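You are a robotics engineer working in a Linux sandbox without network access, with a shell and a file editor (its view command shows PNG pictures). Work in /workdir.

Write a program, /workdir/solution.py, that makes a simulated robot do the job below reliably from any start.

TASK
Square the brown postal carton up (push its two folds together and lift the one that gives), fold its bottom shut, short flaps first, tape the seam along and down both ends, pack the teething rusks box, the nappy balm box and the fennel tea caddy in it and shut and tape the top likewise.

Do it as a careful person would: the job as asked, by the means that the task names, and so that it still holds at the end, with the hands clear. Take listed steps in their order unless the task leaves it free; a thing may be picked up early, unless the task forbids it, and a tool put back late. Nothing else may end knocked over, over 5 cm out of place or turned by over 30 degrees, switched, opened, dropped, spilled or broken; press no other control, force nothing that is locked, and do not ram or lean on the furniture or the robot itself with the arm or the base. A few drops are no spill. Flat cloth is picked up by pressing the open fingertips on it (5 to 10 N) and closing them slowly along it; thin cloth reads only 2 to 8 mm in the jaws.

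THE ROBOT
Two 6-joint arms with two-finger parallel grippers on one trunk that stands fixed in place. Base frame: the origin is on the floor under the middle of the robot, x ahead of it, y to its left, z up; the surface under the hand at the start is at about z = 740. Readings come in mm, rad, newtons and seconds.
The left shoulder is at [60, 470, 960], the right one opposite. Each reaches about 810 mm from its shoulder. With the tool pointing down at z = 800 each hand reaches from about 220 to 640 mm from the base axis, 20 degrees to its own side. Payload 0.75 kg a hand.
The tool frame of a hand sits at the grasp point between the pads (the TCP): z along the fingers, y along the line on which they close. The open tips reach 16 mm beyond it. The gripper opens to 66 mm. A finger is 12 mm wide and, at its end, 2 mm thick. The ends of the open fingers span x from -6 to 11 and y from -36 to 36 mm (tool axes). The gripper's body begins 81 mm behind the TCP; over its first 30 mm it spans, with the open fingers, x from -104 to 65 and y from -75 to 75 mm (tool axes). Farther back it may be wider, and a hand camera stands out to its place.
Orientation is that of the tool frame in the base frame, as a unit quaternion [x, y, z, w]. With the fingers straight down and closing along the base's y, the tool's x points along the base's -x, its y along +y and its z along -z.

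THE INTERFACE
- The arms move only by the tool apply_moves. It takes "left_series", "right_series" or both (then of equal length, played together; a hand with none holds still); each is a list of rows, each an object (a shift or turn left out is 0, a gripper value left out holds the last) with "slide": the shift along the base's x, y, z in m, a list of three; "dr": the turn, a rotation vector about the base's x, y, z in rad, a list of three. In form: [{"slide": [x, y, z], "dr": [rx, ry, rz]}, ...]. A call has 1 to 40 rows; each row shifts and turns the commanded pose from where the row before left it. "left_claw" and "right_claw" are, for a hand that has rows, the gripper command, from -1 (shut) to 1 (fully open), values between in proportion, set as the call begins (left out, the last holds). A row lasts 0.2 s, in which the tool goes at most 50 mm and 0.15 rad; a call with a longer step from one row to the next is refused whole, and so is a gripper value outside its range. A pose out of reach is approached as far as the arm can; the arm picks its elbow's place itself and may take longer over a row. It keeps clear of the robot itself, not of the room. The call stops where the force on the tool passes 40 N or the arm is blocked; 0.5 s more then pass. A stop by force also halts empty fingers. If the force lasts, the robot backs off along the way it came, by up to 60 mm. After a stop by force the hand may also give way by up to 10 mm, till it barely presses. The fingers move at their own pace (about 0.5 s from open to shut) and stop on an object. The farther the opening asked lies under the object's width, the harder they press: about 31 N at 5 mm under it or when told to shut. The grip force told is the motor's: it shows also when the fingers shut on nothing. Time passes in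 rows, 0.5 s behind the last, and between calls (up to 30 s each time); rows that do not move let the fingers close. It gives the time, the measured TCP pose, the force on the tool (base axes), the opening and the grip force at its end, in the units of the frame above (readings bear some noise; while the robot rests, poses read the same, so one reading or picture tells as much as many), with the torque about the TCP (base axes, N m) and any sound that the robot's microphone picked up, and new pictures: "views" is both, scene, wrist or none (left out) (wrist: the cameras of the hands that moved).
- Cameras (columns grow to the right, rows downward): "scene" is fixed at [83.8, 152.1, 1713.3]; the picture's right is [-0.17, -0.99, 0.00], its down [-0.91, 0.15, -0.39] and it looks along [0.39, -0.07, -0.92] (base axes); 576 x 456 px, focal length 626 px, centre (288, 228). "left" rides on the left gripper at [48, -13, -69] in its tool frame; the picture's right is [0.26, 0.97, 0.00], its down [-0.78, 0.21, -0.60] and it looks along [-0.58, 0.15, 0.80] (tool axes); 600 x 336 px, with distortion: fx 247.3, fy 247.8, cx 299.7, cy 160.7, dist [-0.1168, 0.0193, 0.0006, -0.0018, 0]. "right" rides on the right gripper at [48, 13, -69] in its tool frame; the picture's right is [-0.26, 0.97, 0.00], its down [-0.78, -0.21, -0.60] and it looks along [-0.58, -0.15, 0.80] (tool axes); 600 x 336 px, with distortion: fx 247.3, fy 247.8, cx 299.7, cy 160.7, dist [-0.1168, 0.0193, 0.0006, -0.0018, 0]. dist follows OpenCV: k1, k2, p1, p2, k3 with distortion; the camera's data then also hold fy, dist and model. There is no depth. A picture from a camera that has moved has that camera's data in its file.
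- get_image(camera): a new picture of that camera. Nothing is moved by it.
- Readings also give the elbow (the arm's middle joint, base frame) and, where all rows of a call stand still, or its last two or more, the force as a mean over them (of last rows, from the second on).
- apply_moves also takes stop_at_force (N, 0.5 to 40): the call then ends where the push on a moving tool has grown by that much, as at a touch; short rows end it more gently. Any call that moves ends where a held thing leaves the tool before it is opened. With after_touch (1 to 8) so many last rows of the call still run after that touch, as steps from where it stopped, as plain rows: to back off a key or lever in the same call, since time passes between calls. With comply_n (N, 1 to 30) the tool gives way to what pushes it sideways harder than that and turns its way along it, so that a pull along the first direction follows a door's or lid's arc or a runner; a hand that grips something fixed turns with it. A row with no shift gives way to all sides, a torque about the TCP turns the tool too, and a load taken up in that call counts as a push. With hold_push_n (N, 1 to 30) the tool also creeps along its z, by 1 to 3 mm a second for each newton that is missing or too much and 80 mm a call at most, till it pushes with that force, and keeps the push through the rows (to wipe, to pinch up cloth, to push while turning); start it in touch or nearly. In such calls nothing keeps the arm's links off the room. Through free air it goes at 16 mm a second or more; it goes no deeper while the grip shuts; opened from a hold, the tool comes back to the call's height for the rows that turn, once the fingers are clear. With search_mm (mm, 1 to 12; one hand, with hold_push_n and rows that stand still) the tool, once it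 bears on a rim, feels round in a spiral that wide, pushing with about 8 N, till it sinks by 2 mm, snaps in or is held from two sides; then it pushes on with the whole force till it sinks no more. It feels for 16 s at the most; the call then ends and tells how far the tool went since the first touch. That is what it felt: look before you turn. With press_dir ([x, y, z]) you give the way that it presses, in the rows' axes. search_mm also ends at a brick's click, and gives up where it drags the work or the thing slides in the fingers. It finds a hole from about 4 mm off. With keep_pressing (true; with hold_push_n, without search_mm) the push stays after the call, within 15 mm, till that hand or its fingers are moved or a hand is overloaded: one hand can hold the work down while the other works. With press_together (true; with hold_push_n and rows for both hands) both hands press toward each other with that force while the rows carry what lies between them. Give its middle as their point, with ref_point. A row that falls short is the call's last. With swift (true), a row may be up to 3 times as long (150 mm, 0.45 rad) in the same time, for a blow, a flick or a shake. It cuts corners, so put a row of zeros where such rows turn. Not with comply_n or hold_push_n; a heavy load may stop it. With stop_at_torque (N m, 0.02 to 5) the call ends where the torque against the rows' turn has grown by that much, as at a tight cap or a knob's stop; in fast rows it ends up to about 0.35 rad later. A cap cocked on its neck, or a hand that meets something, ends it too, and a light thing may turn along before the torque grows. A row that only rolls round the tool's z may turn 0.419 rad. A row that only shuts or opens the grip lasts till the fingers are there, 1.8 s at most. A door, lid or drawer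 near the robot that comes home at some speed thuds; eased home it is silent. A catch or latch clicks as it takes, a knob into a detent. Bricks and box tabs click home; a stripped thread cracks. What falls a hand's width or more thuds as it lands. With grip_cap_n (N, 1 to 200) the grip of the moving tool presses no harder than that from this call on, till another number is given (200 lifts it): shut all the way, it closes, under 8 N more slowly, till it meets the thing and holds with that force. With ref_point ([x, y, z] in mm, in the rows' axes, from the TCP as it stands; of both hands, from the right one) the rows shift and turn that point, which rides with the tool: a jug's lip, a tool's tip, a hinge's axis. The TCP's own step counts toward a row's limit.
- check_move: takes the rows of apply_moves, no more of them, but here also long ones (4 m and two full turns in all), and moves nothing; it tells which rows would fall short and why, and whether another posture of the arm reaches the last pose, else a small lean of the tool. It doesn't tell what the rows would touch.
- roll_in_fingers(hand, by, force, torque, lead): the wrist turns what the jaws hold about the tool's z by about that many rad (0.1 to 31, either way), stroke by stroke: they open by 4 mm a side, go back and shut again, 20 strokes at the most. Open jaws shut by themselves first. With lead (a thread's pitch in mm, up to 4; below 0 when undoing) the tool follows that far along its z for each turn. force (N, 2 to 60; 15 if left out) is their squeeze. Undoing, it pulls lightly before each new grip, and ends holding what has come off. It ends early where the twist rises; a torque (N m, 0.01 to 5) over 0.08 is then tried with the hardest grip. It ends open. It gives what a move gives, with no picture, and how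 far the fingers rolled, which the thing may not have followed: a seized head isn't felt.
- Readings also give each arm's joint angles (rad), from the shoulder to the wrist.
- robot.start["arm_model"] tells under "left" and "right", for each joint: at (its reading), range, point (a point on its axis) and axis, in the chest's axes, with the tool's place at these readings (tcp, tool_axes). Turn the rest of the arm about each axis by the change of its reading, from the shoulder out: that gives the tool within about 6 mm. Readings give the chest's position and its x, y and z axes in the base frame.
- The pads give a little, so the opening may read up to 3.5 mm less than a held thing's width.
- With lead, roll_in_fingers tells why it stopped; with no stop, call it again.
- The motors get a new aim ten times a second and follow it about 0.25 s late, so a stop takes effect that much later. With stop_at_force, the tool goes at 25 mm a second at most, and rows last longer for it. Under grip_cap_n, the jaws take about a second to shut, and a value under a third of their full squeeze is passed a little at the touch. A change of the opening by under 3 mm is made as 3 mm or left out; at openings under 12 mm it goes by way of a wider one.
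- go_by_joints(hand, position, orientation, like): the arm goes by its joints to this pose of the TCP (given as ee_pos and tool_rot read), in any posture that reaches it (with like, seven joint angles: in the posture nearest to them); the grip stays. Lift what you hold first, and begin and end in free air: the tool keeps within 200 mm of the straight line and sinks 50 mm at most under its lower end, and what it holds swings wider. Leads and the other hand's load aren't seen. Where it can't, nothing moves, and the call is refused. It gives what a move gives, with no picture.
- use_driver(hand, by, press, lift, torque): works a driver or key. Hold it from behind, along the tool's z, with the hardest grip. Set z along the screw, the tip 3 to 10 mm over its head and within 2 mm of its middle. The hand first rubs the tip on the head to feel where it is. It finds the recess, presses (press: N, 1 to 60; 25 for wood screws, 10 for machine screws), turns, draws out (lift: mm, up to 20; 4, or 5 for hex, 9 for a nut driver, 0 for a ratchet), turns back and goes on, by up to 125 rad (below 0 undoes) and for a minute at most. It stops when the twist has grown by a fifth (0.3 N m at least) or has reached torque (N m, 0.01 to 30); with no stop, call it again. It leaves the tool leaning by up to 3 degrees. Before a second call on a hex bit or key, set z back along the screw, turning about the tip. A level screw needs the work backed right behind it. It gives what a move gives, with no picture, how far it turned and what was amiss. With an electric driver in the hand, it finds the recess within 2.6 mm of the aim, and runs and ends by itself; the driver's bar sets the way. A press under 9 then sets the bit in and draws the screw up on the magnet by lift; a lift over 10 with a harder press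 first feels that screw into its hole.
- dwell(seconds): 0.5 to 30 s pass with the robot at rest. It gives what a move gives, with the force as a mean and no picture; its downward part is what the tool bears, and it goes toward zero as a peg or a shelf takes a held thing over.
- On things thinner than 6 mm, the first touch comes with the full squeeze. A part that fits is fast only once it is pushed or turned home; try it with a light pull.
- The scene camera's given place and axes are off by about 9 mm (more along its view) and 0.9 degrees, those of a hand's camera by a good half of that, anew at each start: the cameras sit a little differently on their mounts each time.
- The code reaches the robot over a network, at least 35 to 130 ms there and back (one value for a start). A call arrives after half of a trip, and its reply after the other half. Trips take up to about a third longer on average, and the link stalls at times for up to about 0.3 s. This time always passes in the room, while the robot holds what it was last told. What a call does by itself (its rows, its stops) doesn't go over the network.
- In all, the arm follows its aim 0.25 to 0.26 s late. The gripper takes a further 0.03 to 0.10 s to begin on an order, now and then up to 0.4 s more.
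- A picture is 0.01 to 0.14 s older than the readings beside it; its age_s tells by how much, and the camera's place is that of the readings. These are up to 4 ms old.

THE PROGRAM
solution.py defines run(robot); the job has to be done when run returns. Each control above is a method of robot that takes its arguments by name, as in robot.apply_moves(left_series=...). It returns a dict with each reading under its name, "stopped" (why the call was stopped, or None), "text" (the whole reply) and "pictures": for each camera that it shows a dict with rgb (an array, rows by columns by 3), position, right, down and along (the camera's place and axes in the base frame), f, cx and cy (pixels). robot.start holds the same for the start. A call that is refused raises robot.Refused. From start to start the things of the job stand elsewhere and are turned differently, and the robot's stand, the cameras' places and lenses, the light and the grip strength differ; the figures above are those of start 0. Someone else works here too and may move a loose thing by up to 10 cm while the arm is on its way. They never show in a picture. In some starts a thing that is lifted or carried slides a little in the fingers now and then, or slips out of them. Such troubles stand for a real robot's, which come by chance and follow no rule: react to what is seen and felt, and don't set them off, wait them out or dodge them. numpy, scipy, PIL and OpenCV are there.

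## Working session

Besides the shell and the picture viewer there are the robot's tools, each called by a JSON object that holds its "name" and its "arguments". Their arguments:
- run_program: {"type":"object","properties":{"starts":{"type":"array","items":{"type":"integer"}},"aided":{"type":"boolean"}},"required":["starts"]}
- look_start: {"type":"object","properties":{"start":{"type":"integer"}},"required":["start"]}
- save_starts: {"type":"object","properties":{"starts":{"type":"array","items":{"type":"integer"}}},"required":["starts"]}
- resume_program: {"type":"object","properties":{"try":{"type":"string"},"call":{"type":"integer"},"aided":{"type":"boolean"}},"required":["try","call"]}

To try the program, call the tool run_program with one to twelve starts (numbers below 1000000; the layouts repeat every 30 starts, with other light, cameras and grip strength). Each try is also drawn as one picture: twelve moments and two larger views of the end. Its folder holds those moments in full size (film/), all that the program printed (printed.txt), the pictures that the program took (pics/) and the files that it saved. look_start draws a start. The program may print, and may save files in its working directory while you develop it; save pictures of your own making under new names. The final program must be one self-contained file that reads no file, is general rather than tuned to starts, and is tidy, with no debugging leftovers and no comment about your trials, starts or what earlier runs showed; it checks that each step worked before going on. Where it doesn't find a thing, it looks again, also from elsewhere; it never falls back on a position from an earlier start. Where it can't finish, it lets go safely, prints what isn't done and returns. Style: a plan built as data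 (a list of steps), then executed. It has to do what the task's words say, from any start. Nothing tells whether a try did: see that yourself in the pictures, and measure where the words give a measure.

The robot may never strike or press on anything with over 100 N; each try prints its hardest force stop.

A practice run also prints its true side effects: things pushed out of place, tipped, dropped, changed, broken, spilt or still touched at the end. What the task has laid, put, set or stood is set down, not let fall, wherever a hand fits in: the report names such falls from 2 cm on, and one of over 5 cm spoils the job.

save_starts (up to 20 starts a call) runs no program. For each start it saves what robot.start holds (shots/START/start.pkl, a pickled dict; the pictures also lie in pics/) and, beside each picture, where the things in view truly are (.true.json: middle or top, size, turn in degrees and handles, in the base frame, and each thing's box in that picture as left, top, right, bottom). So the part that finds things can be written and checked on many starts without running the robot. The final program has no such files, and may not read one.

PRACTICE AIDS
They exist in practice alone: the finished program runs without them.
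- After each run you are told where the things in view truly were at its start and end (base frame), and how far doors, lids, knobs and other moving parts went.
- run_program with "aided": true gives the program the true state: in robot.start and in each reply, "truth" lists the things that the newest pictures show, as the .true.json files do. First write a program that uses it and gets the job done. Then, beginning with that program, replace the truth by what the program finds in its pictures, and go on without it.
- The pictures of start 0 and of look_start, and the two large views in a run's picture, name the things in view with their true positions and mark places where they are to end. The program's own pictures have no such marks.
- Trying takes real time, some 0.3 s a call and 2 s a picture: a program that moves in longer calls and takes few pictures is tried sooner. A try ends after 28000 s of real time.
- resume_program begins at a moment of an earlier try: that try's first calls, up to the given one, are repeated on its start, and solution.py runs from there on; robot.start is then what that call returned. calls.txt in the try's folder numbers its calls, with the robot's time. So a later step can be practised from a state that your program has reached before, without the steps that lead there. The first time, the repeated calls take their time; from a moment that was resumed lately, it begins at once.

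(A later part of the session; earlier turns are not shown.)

```bash
cd /workdir && cat dev/f/a_base.py dev/f/b_arm.py
```

```text
"""Square up a postal carton, fold and tape its bottom, pack the three goods, and fold and tape its top.

Lengths are in mm, forces in N, and angles in degrees unless they belong to joints or rotation vectors.
The job is the list PLAN at the end of the file; every step looks, acts and checks what it did.
"""
import re
from collections import namedtuple
from contextlib import suppress

import cv2
import numpy as np
from scipy.spatial.transform import Rotation

TABLE = 740.0
X, Y, Z = np.eye(3)
ZERO = np.zeros(3)
DOWN = np.diag([-1.0, 1.0, -1.0])
HANDS = {"left": 1, "right": -1}


class Trouble(Exception):
    """A step didn't come out as it should."""


def check(condition, complaint):
    if not condition:
        raise Trouble(complaint)


# ---------------------------------------------------------------- geometry

def vec(*values):
    return np.array(values, float)


def unit(v):
    return np.asarray(v, float) / np.linalg.norm(v)


def sind(angle):
    return np.sin(np.radians(angle))


def cosd(angle):
    return np.cos(np.radians(angle))


def wrap(angle, period=360):
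    return (angle + period / 2) % period - period / 2


def ramp(value, low, high):
    return np.clip((value - low) / (high - low), 0, 1)


def mix(one, other, t):
    return one + (other - one) * t


def from_rotvec(v):
    return cv2.Rodrigues(np.asarray(v, float))[0]


def to_rotvec(R):
    return Rotation.from_matrix(R).as_rotvec()


def rot(axis, angle):
    return from_rotvec(unit(axis) * np.radians(angle))


def slerp(R0, R1, t):
    return from_rotvec(to_rotvec(R1 @ R0.T) * t) @ R0


def axes_zy(z, y):
    """The axes whose z is given and whose y is nearest to the given one."""
    x = unit(np.cross(y, z))
    return np.column_stack([x, np.cross(unit(z), x), unit(z)])


def axes_zx(z, x):
    """The axes whose z is given and whose x is nearest to the given one."""
    return axes_zy(z, np.cross(z, x))


def heading(direction):
    return np.degrees(np.arctan2(direction[1], direction[0]))


def at_height(point, z):
    return vec(point[0], point[1], z)


def is_near(thing, x, y, yaw, distance, angle):
    return np.hypot(thing.x - x, thing.y - y) < distance and abs(wrap(thing.yaw - yaw)) < angle


# ---------------------------------------------------------------- moving the arms

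TO_ELBOW, FOREARM, TO_TCP, TO_TIP, REACH = vec(59.55, 0, 300), 300.0, 199.7, 16.0, 600.0
STIFFNESS = vec(80, 220, 180, 25, 40, 15)
PLAY = np.radians([0.13, 0.25, 0.23, 0.2, 0.15, 0.17])
PLAY_PER_GIVE = vec(0, 0.5, 0.3, 0, 0, 0.2)
OPEN = 66.0

Arm = namedtuple("Arm", "position axes jacobian elbow wrist")
Pose = namedtuple("Pose", "position axes force", defaults=[ZERO])
Load = namedtuple("Load", "weight centre contact", defaults=[0, ZERO, ZERO])
BASE = Pose(ZERO, np.eye(3))


def tip_at(point, axes, force=ZERO):
    """The pose that has the fingertips at this point, pushing with this force."""
    return Pose(point - TO_TIP * axes[:, 2], axes, force)


def moved(pose, shift):
    return pose._replace(position=pose.position + shift)


def between(one, other, t):
    return Pose(mix(one.position, other.position, t), slerp(one.axes, other.axes, t), mix(one.force, other.force, t))


def listed(path):
    return path if isinstance(path, list) else [path]


def within(frame, poses):
    """A pose, or a list of poses, that is given in a frame, in the base's axes."""
    if isinstance(poses, list):
        return [within(frame, pose) for pose in poses]
    return Pose(frame.position + frame.axes @ poses.position, frame.axes @ poses.axes, frame.axes @ poses.force)


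def points_in(frame, points):
    return frame.position + np.asarray(points) @ frame.axes.T


def inverted(frame):
    return Pose(-frame.axes.T @ frame.position, frame.axes.T)


def both(pose, *waypoints):
    """A path for each hand: pose(side, *waypoint), where side is 1 on the left and -1 on the right."""
    return {hand: [pose(side, *waypoint) for waypoint in waypoints or [()]] for hand, side in HANDS.items()}


def shoulder(hand):
    return vec(60, 470 * HANDS[hand], 960)


def forward(hand, q):
    """Where an arm's parts are at these joint angles."""
    side, base = -HANDS[hand], shoulder(hand)
    waist = from_rotvec(side * q[0] * Z)
    elbow = base + waist @ from_rotvec(q[1] * Y) @ TO_ELBOW
    forearm = waist @ from_rotvec((q[1] + q[2]) * Y)
    wrist = elbow + FOREARM * forearm[:, 2]
    rolled = forearm @ from_rotvec(side * q[3] * Z)
    axes = rolled @ from_rotvec(q[4] * Y) @ from_rotvec(side * q[5] * Z)
    position = wrist + TO_TCP * axes[:, 2]
    hinges = vec(side * Z, waist[:, 1], waist[:, 1], side * forearm[:, 2], rolled[:, 1], side * axes[:, 2])
    levers = position - vec(base, base, elbow, wrist, wrist, wrist)
    return Arm(position, axes, np.c_[np.cross(hinges, levers) / 1000, hinges].T, elbow, wrist)


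def inverse(hand, pose, near=None):
    """The joint angles for a pose of the tool: those nearest to `near`, or those with the wrist unwound."""
    side, upper = -HANDS[hand], np.linalg.norm(TO_ELBOW)
    to_wrist = pose.position - TO_TCP * pose.axes[:, 2] - shoulder(hand)
    cosine = (to_wrist @ to_wrist - upper ** 2 - FOREARM ** 2) / (2 * upper * FOREARM)
    if cosine > 1.02:
        raise Trouble(f"the {hand} hand can't reach {pose.position.round()}")
    bend, crook = np.arccos(min(cosine, 1)), np.arctan2(TO_ELBOW[0], TO_ELBOW[2])
    waist = np.arctan2(to_wrist[1], to_wrist[0])
    lean = np.arctan2(np.hypot(*to_wrist[:2]), to_wrist[2])
    lean -= np.arctan2(FOREARM * np.sin(bend), upper + FOREARM * np.cos(bend))
    M = (from_rotvec(waist * Z) @ from_rotvec((lean + bend) * Y)).T @ pose.axes
    q = vec(side * waist, lean - crook, bend + crook, side * np.arctan2(M[1, 2], M[0, 2]),
            np.arccos(np.clip(M[2, 2], -1, 1)), side * np.arctan2(M[2, 1], -M[2, 0]))
    if near is None:
        return q
    postures = [q, q * vec(1, 1, 1, 1, -1, 1) + vec(0, 0, 0, np.pi, 0, np.pi)]
    postures = [near + wrap(posture - near, 2 * np.pi) for posture in postures]
    return min(postures, key=lambda posture: np.abs(posture - near).sum())


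def in_reach(hand, pose, leeway=25):
    """The pose, drawn toward the shoulder by up to `leeway` where the arm is too short for it."""
    to_wrist = pose.position - TO_TCP * pose.axes[:, 2] - shoulder(hand)
    return moved(pose, -np.clip(np.linalg.norm(to_wrist) - REACH, 0, leeway) * unit(to_wrist))


def sag(arm, hand):
    """How far the soft joints give under the arm's own weight."""
    def lever(point, pivot, joint):
        return np.cross(point - pivot, Z) @ arm.jacobian[3:, joint] / 1000

    return np.radians([0, lever(1.1 * arm.elbow + 1.2 * arm.wrist + 0.5 * arm.position, 2.8 * shoulder(hand), 1),
                       lever(0.4 * arm.wrist + 1.2 * arm.position, 1.6 * arm.elbow, 2),
                       2.2 * lever(arm.position, arm.wrist, 3), 1.2 * lever(arm.position, arm.wrist, 4), 0])


def strain(arm, force, point):
    """How far the joints must be driven on for a point of the tool to exert this force."""
    return arm.jacobian.T @ np.r_[force, np.cross(arm.axes @ point, force) / 1000] / STIFFNESS


class Hand:
    """One arm. `reading` is where its tool is read to be, `pose` where it is given the joints' `offsets`, and `goal`
    where it should be. `aim` is what the motors are told, which lies beyond the goal by as much as the joints give
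    under weight, friction and the wanted push."""

    def __init__(self, name, readings):
        self.name = name
        self.offsets, self.slack = np.zeros((2, 6))
        self.read(readings)
        self.load, self.holds = Load(), False
        self.goal = self.pose
        self.aim = self.aims([self.goal])[0]

    def read(self, readings):
        self.reading = Pose(vec(*readings[f"{self.name}_ee_pos"]),
                            Rotation.from_quat(readings[f"{self.name}_tool_rot"]).as_matrix())
        self.angles = np.delete(readings[f"{self.name}_joint angles"], 2)
        self.force = vec(*readings[f"{self.name}_force"])
        self.opening = readings[f"{self.name}_grip_width"]
        self.correct(self.offsets)

    def correct(self, offsets):
        self.offsets, self.joints = offsets, self.angles + offsets
        told, true = forward(self.name, self.angles), forward(self.name, self.joints)
        self.pose = Pose(self.reading.position + true.position - told.position,
                         true.axes @ told.axes.T @ self.reading.axes)
        self.tip = self.pose.position + TO_TIP * self.pose.axes[:, 2]

    def aims(self, poses):
        q, driven, aims = self.joints, None, []
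        for pose in [self.goal] + poses:
            q = inverse(self.name, pose, q)
            arm = forward(self.name, q)
            push = strain(arm, pose.force, self.load.contact)
            if driven is not None:
                self.slack = np.clip(self.slack + np.degrees(q + push - driven) / 0.15, -1, 1)
                give = push + sag(arm, self.name) + strain(arm, self.load.weight * Z, self.load.centre)
                give += (PLAY + PLAY_PER_GIVE * abs(give)) * self.slack
                aims.append(Pose(*forward(self.name, q + give - self.offsets)[:2]))
            driven = q + push
        return aims

    def row(self, aim):
        slide, turn = aim.position - self.aim.position, to_rotvec(aim.axes @ self.aim.axes.T)
        slide = np.round(slide * 49 / max(49, np.linalg.norm(slide)), 1)
        turn = np.round(turn * 0.147 / max(0.147, np.linalg.norm(turn)), 3)
        self.aim = Pose(self.aim.position + slide, from_rotvec(turn) @ self.aim.axes)
        return {"slide": np.round(slide / 1000, 4).tolist(), "dr": turn.tolist()}

    def miss(self):
        return self.pose.position - self.goal.position

    def trim(self, gain=0.7, along=None):
        """Has the next move make up for the miss of the last one, which must not be due to a touch."""
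        miss = self.miss()
        if along is None:
            turn = from_rotvec(gain * to_rotvec(self.pose.axes @ self.goal.axes.T))
            self.aim = Pose(self.aim.position + gain * miss, turn @ self.aim.axes)
        else:
            self.aim = moved(self.aim, gain * (miss @ along) * along)


class Arms:
    """Both arms. Paths are given as left=... and right=..., each a pose or a list of poses in the given frame."""

    def __init__(self, robot):
        self.robot = robot
        self.hands = {name: Hand(name, robot.start) for name in HANDS}
        self.left, self.right = self.hands.values()
        self.heard = ""

    def note(self, reply):
        for hand in self.hands.values():
            hand.read(reply)
        self.heard += str(reply.get("heard") or "")
        return reply

    def go(self, frame=BASE, speed=30, turn=0.11, rest=1, options=None, **paths):
        """Follows the paths together, at most `speed` mm and `turn` rad a row, and rests for some rows."""
        paths = {name: within(frame, listed(path)) for name, path in paths.items()}
        poses = {name: [self.hands[name].goal] for name in paths}
        for k in range(max(map(len, paths.values()))):
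            legs = {name: (poses[name][-1], path[min(k, len(path) - 1)]) for name, path in paths.items()}
            count = max(max(np.linalg.norm(b.position - a.position) / speed,
                            np.linalg.norm(b.force - a.force) / min(3, 0.4 * speed),
                            np.linalg.norm(to_rotvec(b.axes @ a.axes.T)) / turn, 1) for a, b in legs.values())
            for name, leg in legs.items():
                poses[name] += [between(*leg, t) for t in np.linspace(0, 1, 1 + int(np.ceil(count)))[1:]]
        aims = {name: self.hands[name].aims(row[1:] + row[-1:] * rest) for name, row in poses.items()}
        for name, row in poses.items():
            self.hands[name].goal = row[-1]
        self.heard = ""
        self.play(aims, options or {})

    def play(self, aims, options):
        """Sends the rows. A stop slackens both arms; after a harmless one they take up their way again. A load at
        arm's length can read as a push, and open fingers that shift on the card as a thing let go."""
        stops = 0
        while any(aims.values()):
            rows = {f"{name}_series": [self.hands[name].row(aim) for aim in row[:40]] for name, row in aims.items()}
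            why = self.note(self.robot.apply_moves(**rows, **options))["stopped"]
            if not why:
                aims = {name: row[40:] for name, row in aims.items()}
                continue
            stops += 1
            reached = int((re.findall(r"row (\d+)", why) or [1])[0])
            left_over = max(1, len(next(iter(aims.values()))) - reached + 1)
            for name, hand in self.hands.items():
                row = aims.get(name, [hand.aim] * left_over)[-left_over:]
                aims[name] = [between(hand.reading, row[0], t) for t in np.linspace(0, 1, 6)[1:]] + row
                hand.aim = hand.reading
            if "left the tool" in why:
                allowed = 0 if self.left.holds or self.right.holds else 3
            else:
                allowed = 1 if self.right.load.weight else 0
            if stops > allowed:
                for hand in self.hands.values():
                    hand.goal = hand.pose
                raise Trouble(why)

    def fly(self, frame=BASE, speed=30, **paths):
        """Follows paths that end in free air."""
        paths = {name: [in_reach(name, pose) for pose in within(frame, listed(path))] for name, path in paths.items()}
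        self.go(speed=speed, **paths)
        for name in paths:
            self.hands[name].trim()

    def swing(self, frame=BASE, **paths):
        """Goes through free air to the paths' ends by turning each joint evenly."""
        ends = {name: (inverse(name, self.hands[name].goal, self.hands[name].joints),
                       inverse(name, in_reach(name, within(frame, listed(path)[-1])))) for name, path in paths.items()}
        shares = np.linspace(0, 1, 2 + int(max(np.abs(b - a).max() for a, b in ends.values()) / 0.2))[1:]
        self.fly(**{name: [Pose(*forward(name, mix(*end, t))[:2]) for t in shares] for name, end in ends.items()})

    def grip(self, force=200, **openings):
        """Sets the fingers' opening; 0 shuts them, with at most this force."""
        options = {f"{name}_claw": min(1.0, 2 * opening / OPEN - 1) for name, opening in openings.items()}
        hands = {name: self.hands[name] for name in openings}
        for hand in hands.values():
            hand.holds = False
        self.go(rest=3 if force == 200 else 7, options={**options, "grip_cap_n": force},
                **{name: hand.goal for name, hand in hands.items()})
        for name, hand in hands.items():
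            hand.holds = openings[name] == 0 and hand.opening > 0.3

    def touch(self, frame, **paths):
        """Lowers the hands in small steps until they stop following; gives how far above the paths' ends that was."""
        poses = {name: within(frame, listed(path)[-1]) for name, path in paths.items()}
        step, height, heights = 2.5, 7.0, {}
        self.go(speed=5, **{name: moved(pose, height * Z) for name, pose in poses.items()})
        free = {name: (self.hands[name].miss()[2], self.hands[name].force[2]) for name in poses}
        while len(heights) < len(poses):
            height -= step
            if height < -18:
                raise Trouble("the fingers met nothing")
            before = {name: self.hands[name].pose.position[2] for name in poses if name not in heights}
            self.go(speed=4, **{name: moved(poses[name], height * Z) for name in before})
            for name, was in before.items():
                hand, (miss, force) = self.hands[name], free[name]
                z = hand.pose.position[2]
                if hand.force[2] - force > 12 or (was - z < 0.2 * step and hand.miss()[2] - miss > 3):
                    heights[name] = z - poses[name].position[2]
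        return heights

    def wait(self, seconds):
        self.note(self.robot.dwell(seconds=seconds))
```

```bash
cd /workdir && cat dev/f/h_things.py
```

```text
# ---------------------------------------------------------------- picking things up

def find(job, name, thing):
    """Looks for a thing with a hand's camera, from one place after another; None if it is nowhere to be seen."""
    side = HANDS[name]
    job.arms.grip(**{name: OPEN})
    for x, y, z in ((290, 340, 1000), (380, 380, 1030), (250, 440, 1030), (350, 220, 1080)):
        job.arms.swing(**{name: Pose(vec(x, side * y, z), DOWN)})
        seen = job.eyes.thing(name, thing._replace(x=x + 140, y=side * y), 220)
        if seen:
            return seen
    return None


def close_in(job, name, thing, grasp, opening):
    """Finds a thing and lowers the open fingers round it, looking again on the way; gives the thing as it lies."""
    arms, backward = job.arms, grasp.axes[:, 0] * vec(1, 1, 0)
    for _ in range(3):
        seen = find(job, name, thing)
        check(seen, f"the {thing.name} isn't to be seen")
        thing = seen
        arms.grip(**{name: opening})
        for move, above, back, leeway in ((arms.swing, 130, 45, 25), (arms.fly, 55, 25, 8), (arms.fly, 42, 0, 8)):
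            move(thing.site(), **{name: moved(grasp, above * Z + back * backward)})
            seen = job.eyes.thing(name, thing, 110, least=0.38)
            if not seen or np.hypot(seen.x - thing.x, seen.y - thing.y) > leeway:
                break
            thing = seen
        else:
            arms.go(thing.site(), 8, **{name: grasp})
            if arms.hands[name].miss()[2] < 7:
                return thing
        arms.fly(thing.site(), **{name: moved(grasp, 150 * Z)})
    raise Trouble(f"the fingers don't get round the {thing.name}")


# ---------------------------------------------------------------- packing

FLOOR = 747.0


def pack(job, good, height, width, grasp, turn, spots):
    """Carries one of the goods into the carton, lowers it at the first of `spots` and shoves it on to the second.
    `grasp` is how deep the fingers take it, how far they lean and how far they are off its middle."""
    arms, (depth, lean, off) = job.arms, grasp
    grasp = tip_at(vec(off, 0, height - depth), rot(Y, lean) @ axes_zx(-Z, -X))
    if good.name in job.brought and not find(job, "left", good):
        return
    good = close_in(job, "left", good, grasp, width + 18)
    arms.grip(15, left=0)

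    def set_down(frame):
        arms.go(frame, 4, left=[moved(grasp, 6 * Z), moved(grasp, -2 * Z)])
        arms.grip(left=width + 12)
        job.carried = None

    def put_back():
        here, over = arms.left.goal, within(good.site(), moved(grasp, 200 * Z))
        arms.fly(speed=15, left=[here._replace(position=at_height(here.position, over.position[2])), over])
        arms.fly(good.site(), 15, left=moved(grasp, 20 * Z))
        set_down(good.site())

    def check_grip():
        check(abs(arms.left.opening - width) < 9, f"the {good.name} isn't in the fingers")

    def inside(spot, above=0):
        frame = within(job.carton.site(), Pose(vec(*spot, 0), rot(Z, turn - 90)))
        return frame._replace(position=at_height(frame.position, FLOOR + above))

    check_grip()
    arms.go(good.site(), 8, left=moved(grasp, 30 * Z))
    job.carried = Carried("left", put_back)
    lifted, over = moved(good.site(), 156 * Z), inside(spots[0], 198)
    passing = Pose(over.position + 200 * Y, slerp(lifted.axes, over.axes, 0.6))
    arms.fly(speed=25, left=[within(frame, grasp) for frame in (lifted, passing)])
    job.look()
    job.brought.add(good.name)
    arms.fly(inside(spots[0], 198), 25, left=grasp)
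    check_grip()
    arms.fly(inside(spots[0], 50), 15, left=grasp)
    arms.go(inside(spots[0]), 6, rest=2, left=grasp)
    slid = max(0, arms.left.miss()[2] - 2)
    check(slid < depth, f"the {good.name} doesn't go down")
    grasp = moved(grasp, slid * Z)
    arms.go(speed=6, left=[within(frame, grasp) for frame in (inside(spots[0], 8), inside(spots[1], 6))])
    check(np.linalg.norm(arms.left.miss()) < 9 and job.stays(), f"the {good.name} doesn't get to its spot")
    check_grip()
    set_down(inside(spots[1]))
    way_out = inside(spots[1], 30), inside(mix(vec(*spots[1]), vec(*spots[0]), 0.4), 70), inside(spots[1], 160)
    arms.fly(speed=15, left=[within(frame, grasp) for frame in way_out])
    top = points_in(inside(spots[1]), [(x, y, height) for x in range(-14, 15, 4) for y in range(-14, 15, 4)])
    card = job.eyes.colour_at("left", "kraft", top)[0]
    arms.fly(moved(inside(spots[1], 183), 200 * Y), left=grasp)
    check((card < 0.7).sum() >= (card > 0.7).sum() / 3, f"the {good.name} isn't to be seen in the carton")


# ---------------------------------------------------------------- taping

ROLLER, ROLLER_RADIUS, GUN_WEIGHT, GUN_CENTRE = vec(142.5, -51.5, 0), 12.0, 3.5, vec(20, 0, 0)


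def gun_load(weight):
    return Load(weight, *[GUN_GRIP.axes.T @ (point - GUN_GRIP.position) for point in (GUN_CENTRE, ROLLER)])


def nose_down(pitch):
    return rot(Y, pitch) @ rot(X, 90)


def raising(gun, slip):
    """The grip's path that rears the lying gun up on its nose, so that its weight never twists it in the fingers."""
    lying, grip = gun.site(), moved(GUN_GRIP, max(0, -slip[5] - 4) * Z)
    roller, reared = lying.position + lying.axes @ ROLLER, rot(Z, min(5, gun.yaw)) @ nose_down(66)
    path = []
    for t in np.linspace(0, 1, 13):
        axes = slerp(lying.axes, reared, t)
        flat = axes[2, 2]
        height = TABLE + 29 * flat + ROLLER_RADIUS * np.sqrt(max(0, 1 - flat ** 2)) + 150 * max(0, 0.6 - flat)
        nose = at_height(roller - 110 * t * lying.axes[:, 0], height)
        path.append(within(Pose(nose - axes @ ROLLER, axes), grip))
    return path


def check_handle(job):
    check(14 < job.arms.right.opening < 32, "the tape gun's handle isn't in the fingers")


def take_gun(job):
    arms = job.arms
    gun = close_in(job, "right", GUN, GUN_GRIP, 53)
    job.gun_place, job.gun_slip = job.gun_place or gun, np.zeros(6)
    arms.grip(right=0)
    check_handle(job)
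    job.carried = Carried("right", lambda: lay_gun_down(job))
    arms.go(speed=12, turn=0.06, right=raising(gun, job.gun_slip)[1:])
    check_handle(job)
    arms.right.load = gun_load(GUN_WEIGHT)


def lay_gun_down(job):
    arms, path = job.arms, raising(job.gun_place, job.gun_slip)[::-1]
    job.carried = Carried("right", lambda: lay_gun_down(job))
    arms.go(speed=20, right=[moved(path[0], 60 * Z), path[0]])
    arms.right.load = gun_load(2)
    arms.go(speed=10, turn=0.06, rest=2, right=path[1:])
    arms.right.load, job.carried = Load(), None
    arms.grip(right=53)
    arms.fly(speed=20, right=moved(path[-1], 130 * Z))


def tidy_gun(job):
    """A gun that slid in the fingers lies beside its place and is laid down anew."""
    for _ in range(3):
        gun = find(job, "right", GUN)
        check(gun, "the tape gun isn't to be seen")
        if is_near(gun, *job.gun_place[-3:], 30, 15):
            return
        take_gun(job)
        lay_gun_down(job)
    raise Trouble("the tape gun isn't back in its place")


class Taping:
    """Leads the gun's roller over the carton. A waypoint is the roller's place along the seam and above the flaps, the
    gun's pitch, and the push along the seam and upward. After each move a look tells where the roller truly is."""

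    def __init__(self, job):
        self.job, self.arms = job, job.arms
        self.shift, self.twist = np.zeros((2, 3))
        self.roller, self.last, self.sounds = None, None, ""
        job.carried = Carried("right", self.break_off)

    def site(self):
        return moved(self.job.carton.site(), 5.25 * Z)

    def pose(self, along, above, pitch, push=(0, 0), aside=0):
        axes, force = from_rotvec(self.twist) @ nose_down(pitch), vec(push[0], 0, push[1])
        moment = np.cross(axes @ (ROLLER - GUN_GRIP.position), force)
        moment += np.cross(axes @ (GUN_CENTRE - GUN_GRIP.position), 2 * Z)
        give = rot(Z, moment @ axes[:, 2] / 110)
        position = vec(along, aside, above) + self.shift + axes @ (GUN_GRIP.position - ROLLER)
        return Pose(position, axes @ give @ GUN_GRIP.axes, force)

    def go(self, *waypoints, speed=4, free=(0, 0)):
        """`free` tells whether nothing holds the roller along the seam, and up and down, so that a miss that way can
        be made up for. Gives whether tape was heard to run."""
        self.last = waypoints[-1]
        self.arms.go(self.site(), speed, rest=2, right=[self.pose(*waypoint) for waypoint in waypoints])
        heard = self.arms.heard
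        self.sounds += heard
        check_handle(self.job)
        gun, self.job.carton, self.job.gun_slip = self.job.eyes.held_gun(self.job.carton, self.job.gun_slip)
        gun = within(inverted(self.site()), gun)
        self.roller = gun.position + gun.axes @ ROLLER
        along, above, pitch, *rest = waypoints[-1]
        wanted = vec(along, rest[1] if len(rest) > 1 else 0, above)
        self.shift -= vec(0.8 * free[0], 0.6, 0.8 * free[1]) * (self.roller - wanted)
        self.twist += 0.4 * vec(1, all(free), 1) * to_rotvec(nose_down(pitch) @ gun.axes.T)
        return "rip" in heard

    def far_end(self):
        self.go((160, 50, 56, (0, 0), -120), speed=25, free=(1, 1))
        self.go((160, 40, 56), speed=20, free=(1, 1))
        self.go((158, 10, 56), (158, -44, 58), speed=8, free=(1, 1))
        self.go((150, -46, 58), speed=8, free=(1, 1))
        pitch, force = 77, 3
        self.go((140, -46, 60, (-1, 0)), (135, -46, pitch, (-force, 0)))
        while "rip" not in self.sounds:
            pitch, force = pitch + 1, force + 1
            check(force < 9, "the tape doesn't take on the far end")
            self.go((135, -46, pitch, (-force, 0)))
        force = max(force + 0.8, 5.5)
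        self.go((135, -46, pitch, (-force, 0)), (135, -28, pitch, (-force, 0)))
        for harder in (0, 1.5, 3):
            if self.go((135, -6, pitch - 2, (-force - harder, 0))):
                break

    def top(self):
        push = (-1.5, -8)
        self.go((135, -6, 72), (139, 6, 66), (132, 20, 66))
        self.go((108, 20, 66), free=(1, 1))
        self.go((104, 12, 66), (102, 11, 66, push))
        self.go((78, 11, 66, push))
        hold_aside(self.job)
        along = 78
        while self.roller[0] > -105:
            along -= min(30, self.roller[0] + 110)
            check(along > -150, "the roller doesn't get along the seam")
            self.go((along, 11, 66, push))
        return along

    def near_end(self, along):
        self.go((along, 11, 66), (self.roller[0] - 8, 19, 58), (-132, 18, 40), (-143, 8, 28), free=(1, 1))
        above, force = -11, 6
        self.go((-142, above, 28), free=(1, 1))
        if abs(self.roller[2] - above) > 3:
            self.go((-142, above, 28), free=(1, 1))
        while not self.go((-135, above, 28), (-135, above, 28, (force, 0))):
            force += 1.5
            check(force < 12, "the tape doesn't take on the near end")
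        check(self.roller[2] < 0, "the roller slipped off the near end")
        taped_to = self.roller[2]
        while self.roller[2] > -41 or taped_to > -36:
            above, force = above - np.clip(self.roller[2] + 43, -5, 13), force + 1.5
            check(force < 17, "the tape doesn't run down the near end")
            if self.go((-135, above, 28, (force, -1))):
                taped_to = self.roller[2]
        check("snap" not in self.sounds, "the tape parted on the way")
        self.go((-135, above, 28), (-150, above, 30), (-157, 6, 38))
        self.go((-165, 60, 45), speed=8)
        self.go((-100, 85, 60, (0, 0), -200), speed=20)
        check("snap" in self.sounds, "the tape wasn't cut")

    def break_off(self):
        """Takes the gun off the carton from wherever it is, which cuts the tape, and lays it down."""
        along, above, pitch = self.last[:3]
        along, above = (160 * np.sign(along), above) if abs(along) > LONG else (along, max(above, 20))
        way = (along, above, pitch), (along, 80, mix(pitch, 60, 0.6)), (along, 85, 60, (0, 0), -200)
        self.arms.go(speed=8, right=[in_reach("right", within(self.site(), self.pose(*each)), 200) for each in way])
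        lay_gun_down(self.job)


BESIDE_SEAM = rot(X, -40) @ axes_zx(-Z, -Y)


def hold_aside(job):
    """Once the tape holds the far end, the left hand moves out of the gun's way and presses the left flap."""
    arms, site = job.arms, job.carton.site()
    arms.go(site, 5, rest=0, left=tip_at(vec(-70, 0, 9), HOLDING))
    arms.fly(site, 20, left=[tip_at(vec(-82, 3, 24), HOLDING), tip_at(vec(-90, 110, 50), HOLDING),
                             tip_at(vec(-20, 110, 50), BESIDE_SEAM), tip_at(vec(-10, 62, 25), BESIDE_SEAM)])
    arms.go(site, 4, rest=2, left=[tip_at(vec(-10, 56, 9), BESIDE_SEAM, -force * Z) for force in (0, 15)])


def tape_seam(job):
    arms, site = job.arms, job.carton.site()
    take_gun(job)
    taping = Taping(job)
    taping.far_end()
    taping.near_end(taping.top())
    arms.go(site, 5, rest=0, left=tip_at(vec(-10, 56, 9), BESIDE_SEAM))
    arms.fly(site, 20, left=[tip_at(vec(-10, out, above), BESIDE_SEAM) for out, above in ((62, 40), (170, 120))])
    lay_gun_down(job)
    check_tape(job)


def check_tape(job):
    """All along the seam, and well down the near end, the tape must show, more orange than the card on either side."""
    arms, site = job.arms, job.look().site()
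    lines = [points_in(site, [(along, aside, 5) for along in range(-110, 111, 10)]) for aside in (-50, -12, 12, 50)]
    right, *tape, left = job.eyes.colour_at("scene", "orange", *lines)
    check((np.minimum(*tape) < np.fmin(left, right) + 0.15).sum() < 4, "the tape doesn't cover the seam")
    arms.grip(right=OPEN)
    arms.swing(right=CLEAR["right"])
    arms.swing(site, right=Pose(vec(-165, -13, 100), DOWN))
    lines = [points_in(site, [(-123.5, aside, -down) for down in range(15, 41, 5)]) for aside in (-40, -12, 12, 40)]
    right, *tape, left = job.eyes.colour_at("right", "orange", *lines)
    check((np.maximum(*tape) < np.fmin(left, right) + 0.15).sum() < 4, "the tape doesn't reach down the near end")
```

```bash
cd /workdir && cat dev/aud.py; cat dev/aud2.py; cat dev/f/e_eyes.py
```

```text
# replay carton looks: found share, margin to the best fit that is really different
exec(open('/workdir/dev/o.py').read())
REC = []
_fit = fit
def fit(views, model, guess, cov, start=None):
    f = _fit(views, model, guess, cov, start); REC.append((len(views), model, f)); return f
_loc = Eyes.locate
def loc(e, views, models, finalists=1, least=0.5):
    REC.clear(); r = _loc(e, views, models, finalists, least)
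    last = {}
    for n, m, f in REC: last[[k for k, M in enumerate(models) if M.parts is m][0]] = (n, f)
    F = {k: f for k, (n, f) in last.items() if n == len(views)}
    mer = {k: f.score - models[k].handicap for k, f in F.items()}; b = max(mer, key=mer.get)
    G['fits'] = (b, F, mer, len(views)); return r
Eyes.locate = loc; G = {}
out = []
for a in sys.argv[2:]:
    for d in sorted(glob.glob('/workdir/runs/%s*' % a)):
        for C in cases(os.path.basename(d)):
            if C['kind'] not in ('carton', 'thing'): continue
            e = eyes_of(C); A = fancy(C['args'])
            try: c = e.carton(*A) if C['kind'] == 'carton' else e.thing(*A, least=0.38 if A[2] < 200 else .5)
            except Trouble: c = None
            b, F, mer, nv = G['fits']; x = F[b].x
            tol = vec(12, 12, 5, 10, 15, 15, 15, 15) if C['kind'] == 'carton' else vec(10, 10, 10)
            dif = lambda y: np.r_[y[:2] - x[:2], wrap(y[2] - x[2], 180), y[3:len(tol)] - x[3:len(tol)]]
            oth = [mer[k] for k in F if (np.abs(dif(F[k].x)) > tol).any()]
            t = (true_carton(C['T'], c or A[0][0]) if C['kind'] == 'carton' else true_thing(C['T'], A[1]))
            out.append(dict(run=os.path.basename(d), n=C['n'], step=C['step'], kind=C['kind'], name=A[1].name[:8] if C['kind'] == 'thing' else A[0][0].stance, nv=nv, found=np.sort(F[b].found)[nv // 2], margin=mer[b] - max(oth) if oth else 99, est=plain(c), true=plain(t), reach=A[2] if C['kind'] == 'thing' else len(A[0])))
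        pickle.dump(out, open('/workdir/dev/aud_%s.pkl' % sys.argv[1], 'wb'))
import pickle, numpy as np, collections, sys
L = sum((pickle.load(open('/workdir/dev/aud_%s.pkl' % k, 'rb')) for k in sys.argv[1:]), [])
print(len(L), len({l['run'] for l in L}))
G = collections.defaultdict(list)
for l in L: G[(l['step'], l['name'], l['nv'], l['reach'])].append(l)
for k, g in G.items():
    f = sorted((l['found'], l['run'][9:], l['n']) for l in g); m = sorted((l['margin'], l['run'][9:], l['n']) for l in g)
    E = [np.array(l['est'][2:], float) - np.array(l['true'][2:], float) for l in g if l['est'] and l['true']]
    E = np.nan_to_num(np.abs(E)).max(0).round().astype(int) if E else ''
    print(k[0][:16], *k[1:], 'n%d' % len(g), 'found %.2f(%s/%d) %.2f' % (*f[0], f[min(2, len(f) - 1)][0]), 'marg %.1f(%s/%d) %.1f' % (*m[0], m[min(2, len(m) - 1)][0]), ' '.join(map(str, E)), 'unseen %d' % sum(not l['est'] for l in g) if any(not l['est'] for l in g) else '')
# ---------------------------------------------------------------- looking

# What the robot learns about itself from its pictures, with how far each number may be off at first: the scene
# camera's error, and for each hand its joints' offsets and its camera's error in the tool's axes.
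SCENE = slice(0, 6)
JOINTS = {"left": slice(6, 12), "right": slice(18, 24)}
MOUNT = {"left": slice(12, 18), "right": slice(24, 30)}
FIRST_DOUBT = np.r_[0.8, 0.8, 0.8, 9, 9, 15, [0.6, 0.5, 0.5, 1.5, 1.5, 1.5, 0.4, 0.4, 0.4, 1, 1, 1] * 2]
# How far a camera may be off beyond that in any one picture.
SCENE_DOUBT, HAND_DOUBT = np.repeat([0.03, 0.4], 3), np.repeat([0.25, 0.8], 3)

Model = namedtuple("Model", "parts guess sigma handicap", defaults=[0])


class Eyes:
    """The three cameras, and what is known of how they and the arms truly sit."""

    def __init__(self, robot, arms):
        self.robot, self.arms = robot, arms
        self.whites = {}
        self.errors, self.cov = np.zeros(30), np.diag(FIRST_DOUBT ** 2)

    def picture(self, camera):
        return self.robot.get_image(camera=camera)["pictures"][camera]

    def calibrate(self):
        """From over the table: each hand camera's mount by its open fingers, and each camera's tint by the table."""
        self.whites["scene"] = View(self.picture("scene")).white
        for name, hand in self.arms.hands.items():
            view = View(self.picture(name))
            self.whites[name] = view.white
            view.into(inverted(hand.reading), ZERO)
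            view.blind = place(fingers(hand.opening, 31, 60, 2, "robot"), *BASE[:2])
            tips = place(fingers(hand.opening, 0, 35), *BASE[:2])
            self.errors[MOUNT[name]] = fit({0: view}, lambda x: tips, np.zeros(6), np.diag([0.1] * 3 + [36] * 3)).x

    def view(self, camera):
        """A new picture. Its `links` tell how its camera's error hangs on the robot's errors."""
        view = View(self.picture(camera), self.whites[camera])
        view.blind = [part for name, hand in self.arms.hands.items() if name != camera for part in arm_parts(hand)]
        view.links = np.zeros((6, 30))
        if camera in HANDS:
            hand = self.arms.hands[camera]
            view.into(inverted(hand.reading), ZERO)
            view.correct(self.errors[MOUNT[camera]])
            view.into(hand.pose, hand.pose.position)
            view.blind += place(fingers(hand.opening, -1, 80, 1.5, "robot"), *hand.pose[:2])
            jacobian = forward(camera, hand.joints).jacobian
            view.links[:, JOINTS[camera]] = np.r_[jacobian[3:], np.radians(1000 * jacobian[:3])]
            view.links[:, MOUNT[camera]] = np.kron(np.eye(2), hand.pose.axes)
            view.doubt = HAND_DOUBT
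        else:
            view.correct(self.errors[SCENE])
            view.links[:, SCENE] = np.eye(6)
            view.doubt = SCENE_DOUBT
        return view

    def locate(self, views, models, finalists=1, least=0.5):
        """Fits the models to the first view and the best few to all views, and learns from where the cameras turn out
        to be with the best one. Gives that model's index and parameters, which the cameras' errors follow, or None if
        less than the share `least` of its outline is found."""
        count = len(models[0].guess)
        places = {count + 6 * k: view for k, view in enumerate(views)}
        links = np.vstack([np.zeros((count, 30))] + [view.links for view in views])
        guesses = [np.r_[model.guess, np.zeros(6 * len(views))] for model in models]
        covs = [links @ self.cov @ links.T + np.diag(np.hstack([model.sigma] + [view.doubt for view in views]) ** 2)
                for model in models]
        fits = [fit({count: views[0]}, model.parts, *prior) for model, *prior in zip(models, guesses, covs)]

        def merit(index):
            return fits[index].score - models[index].handicap

        best = sorted(range(len(models)), key=merit)[-finalists:]
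        for index in best if views[1:] else ():
            found = fits[index]
            for k in list(places)[1:]:
                found = fit({k: places[k]}, models[index].parts, found.x, found.cov)
            fits[index] = fit(places, models[index].parts, guesses[index], covs[index], found.x)
        index = max(best, key=merit)
        found, guess, cov = fits[index], guesses[index], covs[index]
        if np.sort(found.found)[len(views) // 2] < least:
            return None
        gain = self.cov @ links.T @ np.linalg.pinv(cov)
        self.errors = self.errors + gain @ (found.x - guess)
        self.cov = mix(self.cov - gain @ (cov - found.cov) @ gain.T, np.diag(FIRST_DOUBT ** 2), 0.004)
        for name, hand in self.arms.hands.items():
            hand.correct(np.radians(self.errors[JOINTS[name]]))
        return index, found.x

    def carton(self, expected, cameras):
        """The carton, taken to be about as in one of the expected states, or shifted from there."""
        def model(carton):
            flat, lying, shut = carton.opening < 6, carton.stance == "lying", min(carton.left, carton.right) > 80
            return Model(lambda x: Carton(carton.stance, *x[:8]).parts(), carton[1:],
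                         [15, 15, 4, 0.5 if flat else 6 if lying else 2] + [0 if lying or shut else 8] * 4,
                         0 if carton == expected[0] else 2 if carton in expected else 5)

        views = [self.view(camera) for camera in ("scene", *cameras)]
        guesses = [*expected, *(search(views[0], carton, "kraft", 160, range(-35, 36, 7)) for carton in expected)]
        found = self.locate(views, [model(carton) for carton in guesses], len(expected))
        check(found, "the carton isn't to be seen as expected")
        return Carton(guesses[found[0]].stance, *found[1][:8])

    def thing(self, camera, thing, reach, least=0.5):
        """A thing that is about where it is given, or up to `reach` from there; None if it isn't seen."""
        view = self.view(camera)
        turns = np.array_split(range(-thing.period // 2, thing.period // 2 + 1, 10), 1 + thing.period // 180)
        guesses = [thing, *(search(view, thing, thing.colour, far, some) for some in turns for far in (25, reach))]
        models = [Model(lambda x: Thing(*thing[:-3], *x[:3]).parts(), guess[-3:], [8, 8, 6 if thing.period else 0])
                  for guess in guesses]
        found = self.locate([view], models, least=least)
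        if found:
            x, y, yaw = found[1][:3]
            return thing._replace(x=x, y=y, yaw=thing.yaw + wrap(yaw - thing.yaw, thing.period or 360))

    def held_gun(self, carton, slip):
        """The gun in the right hand, the carton under it, and the gun's `slip`: its turn and shift in the fingers."""
        hand = self.arms.right.pose

        def gun(x):
            axes = from_rotvec(np.radians(x[9:12])) @ hand.axes @ GUN_GRIP.axes.T @ from_rotvec(np.radians(x[3:6]))
            return Pose(hand.position + x[12:15] + axes @ (x[6:9] - GUN_GRIP.position), axes)

        def shut(x):
            return Carton(carton.stance, *x[:3], carton.opening, 89.5, 89.5, 92, 92)

        def parts(x):
            return place(GUN.solids, *gun(x)[:2]) + shut(x).parts()

        models = [Model(parts, np.r_[carton[1:4], slip + [0, 0, turn, 0, 0, 0]], [3, 3, 1, 1, 1, 4, 3, 0.7, 2])
                  for turn in range(-18, 19, 6)]
        models.append(Model(parts, np.r_[carton[1:4], slip], [3, 3, 1, 2, 6, 6, 10, 1, 8], 4))
        found = self.locate([self.view(camera) for camera in ("right", "scene", "left")], models)
        check(found, "the tape gun isn't to be seen in the hand")
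        return gun(found[1]), shut(found[1]), found[1][3:9]

    def colour_at(self, camera, colour, *groups):
        """For each group of points: how like the colour the picture is at those that it shows."""
        view, likes = self.view(camera), []
        for points in groups:
            depth = np.linalg.norm(points - view.eye, axis=1)
            pixels = view.project(points)
            seen = view.inside(pixels) & (cast(view.blind, view.eye, (points - view.eye) / depth[:, None])[0] > depth)
            likes.append(np.where(seen, view.read(view.likeness(colour), pixels), np.nan))
        return likes
```

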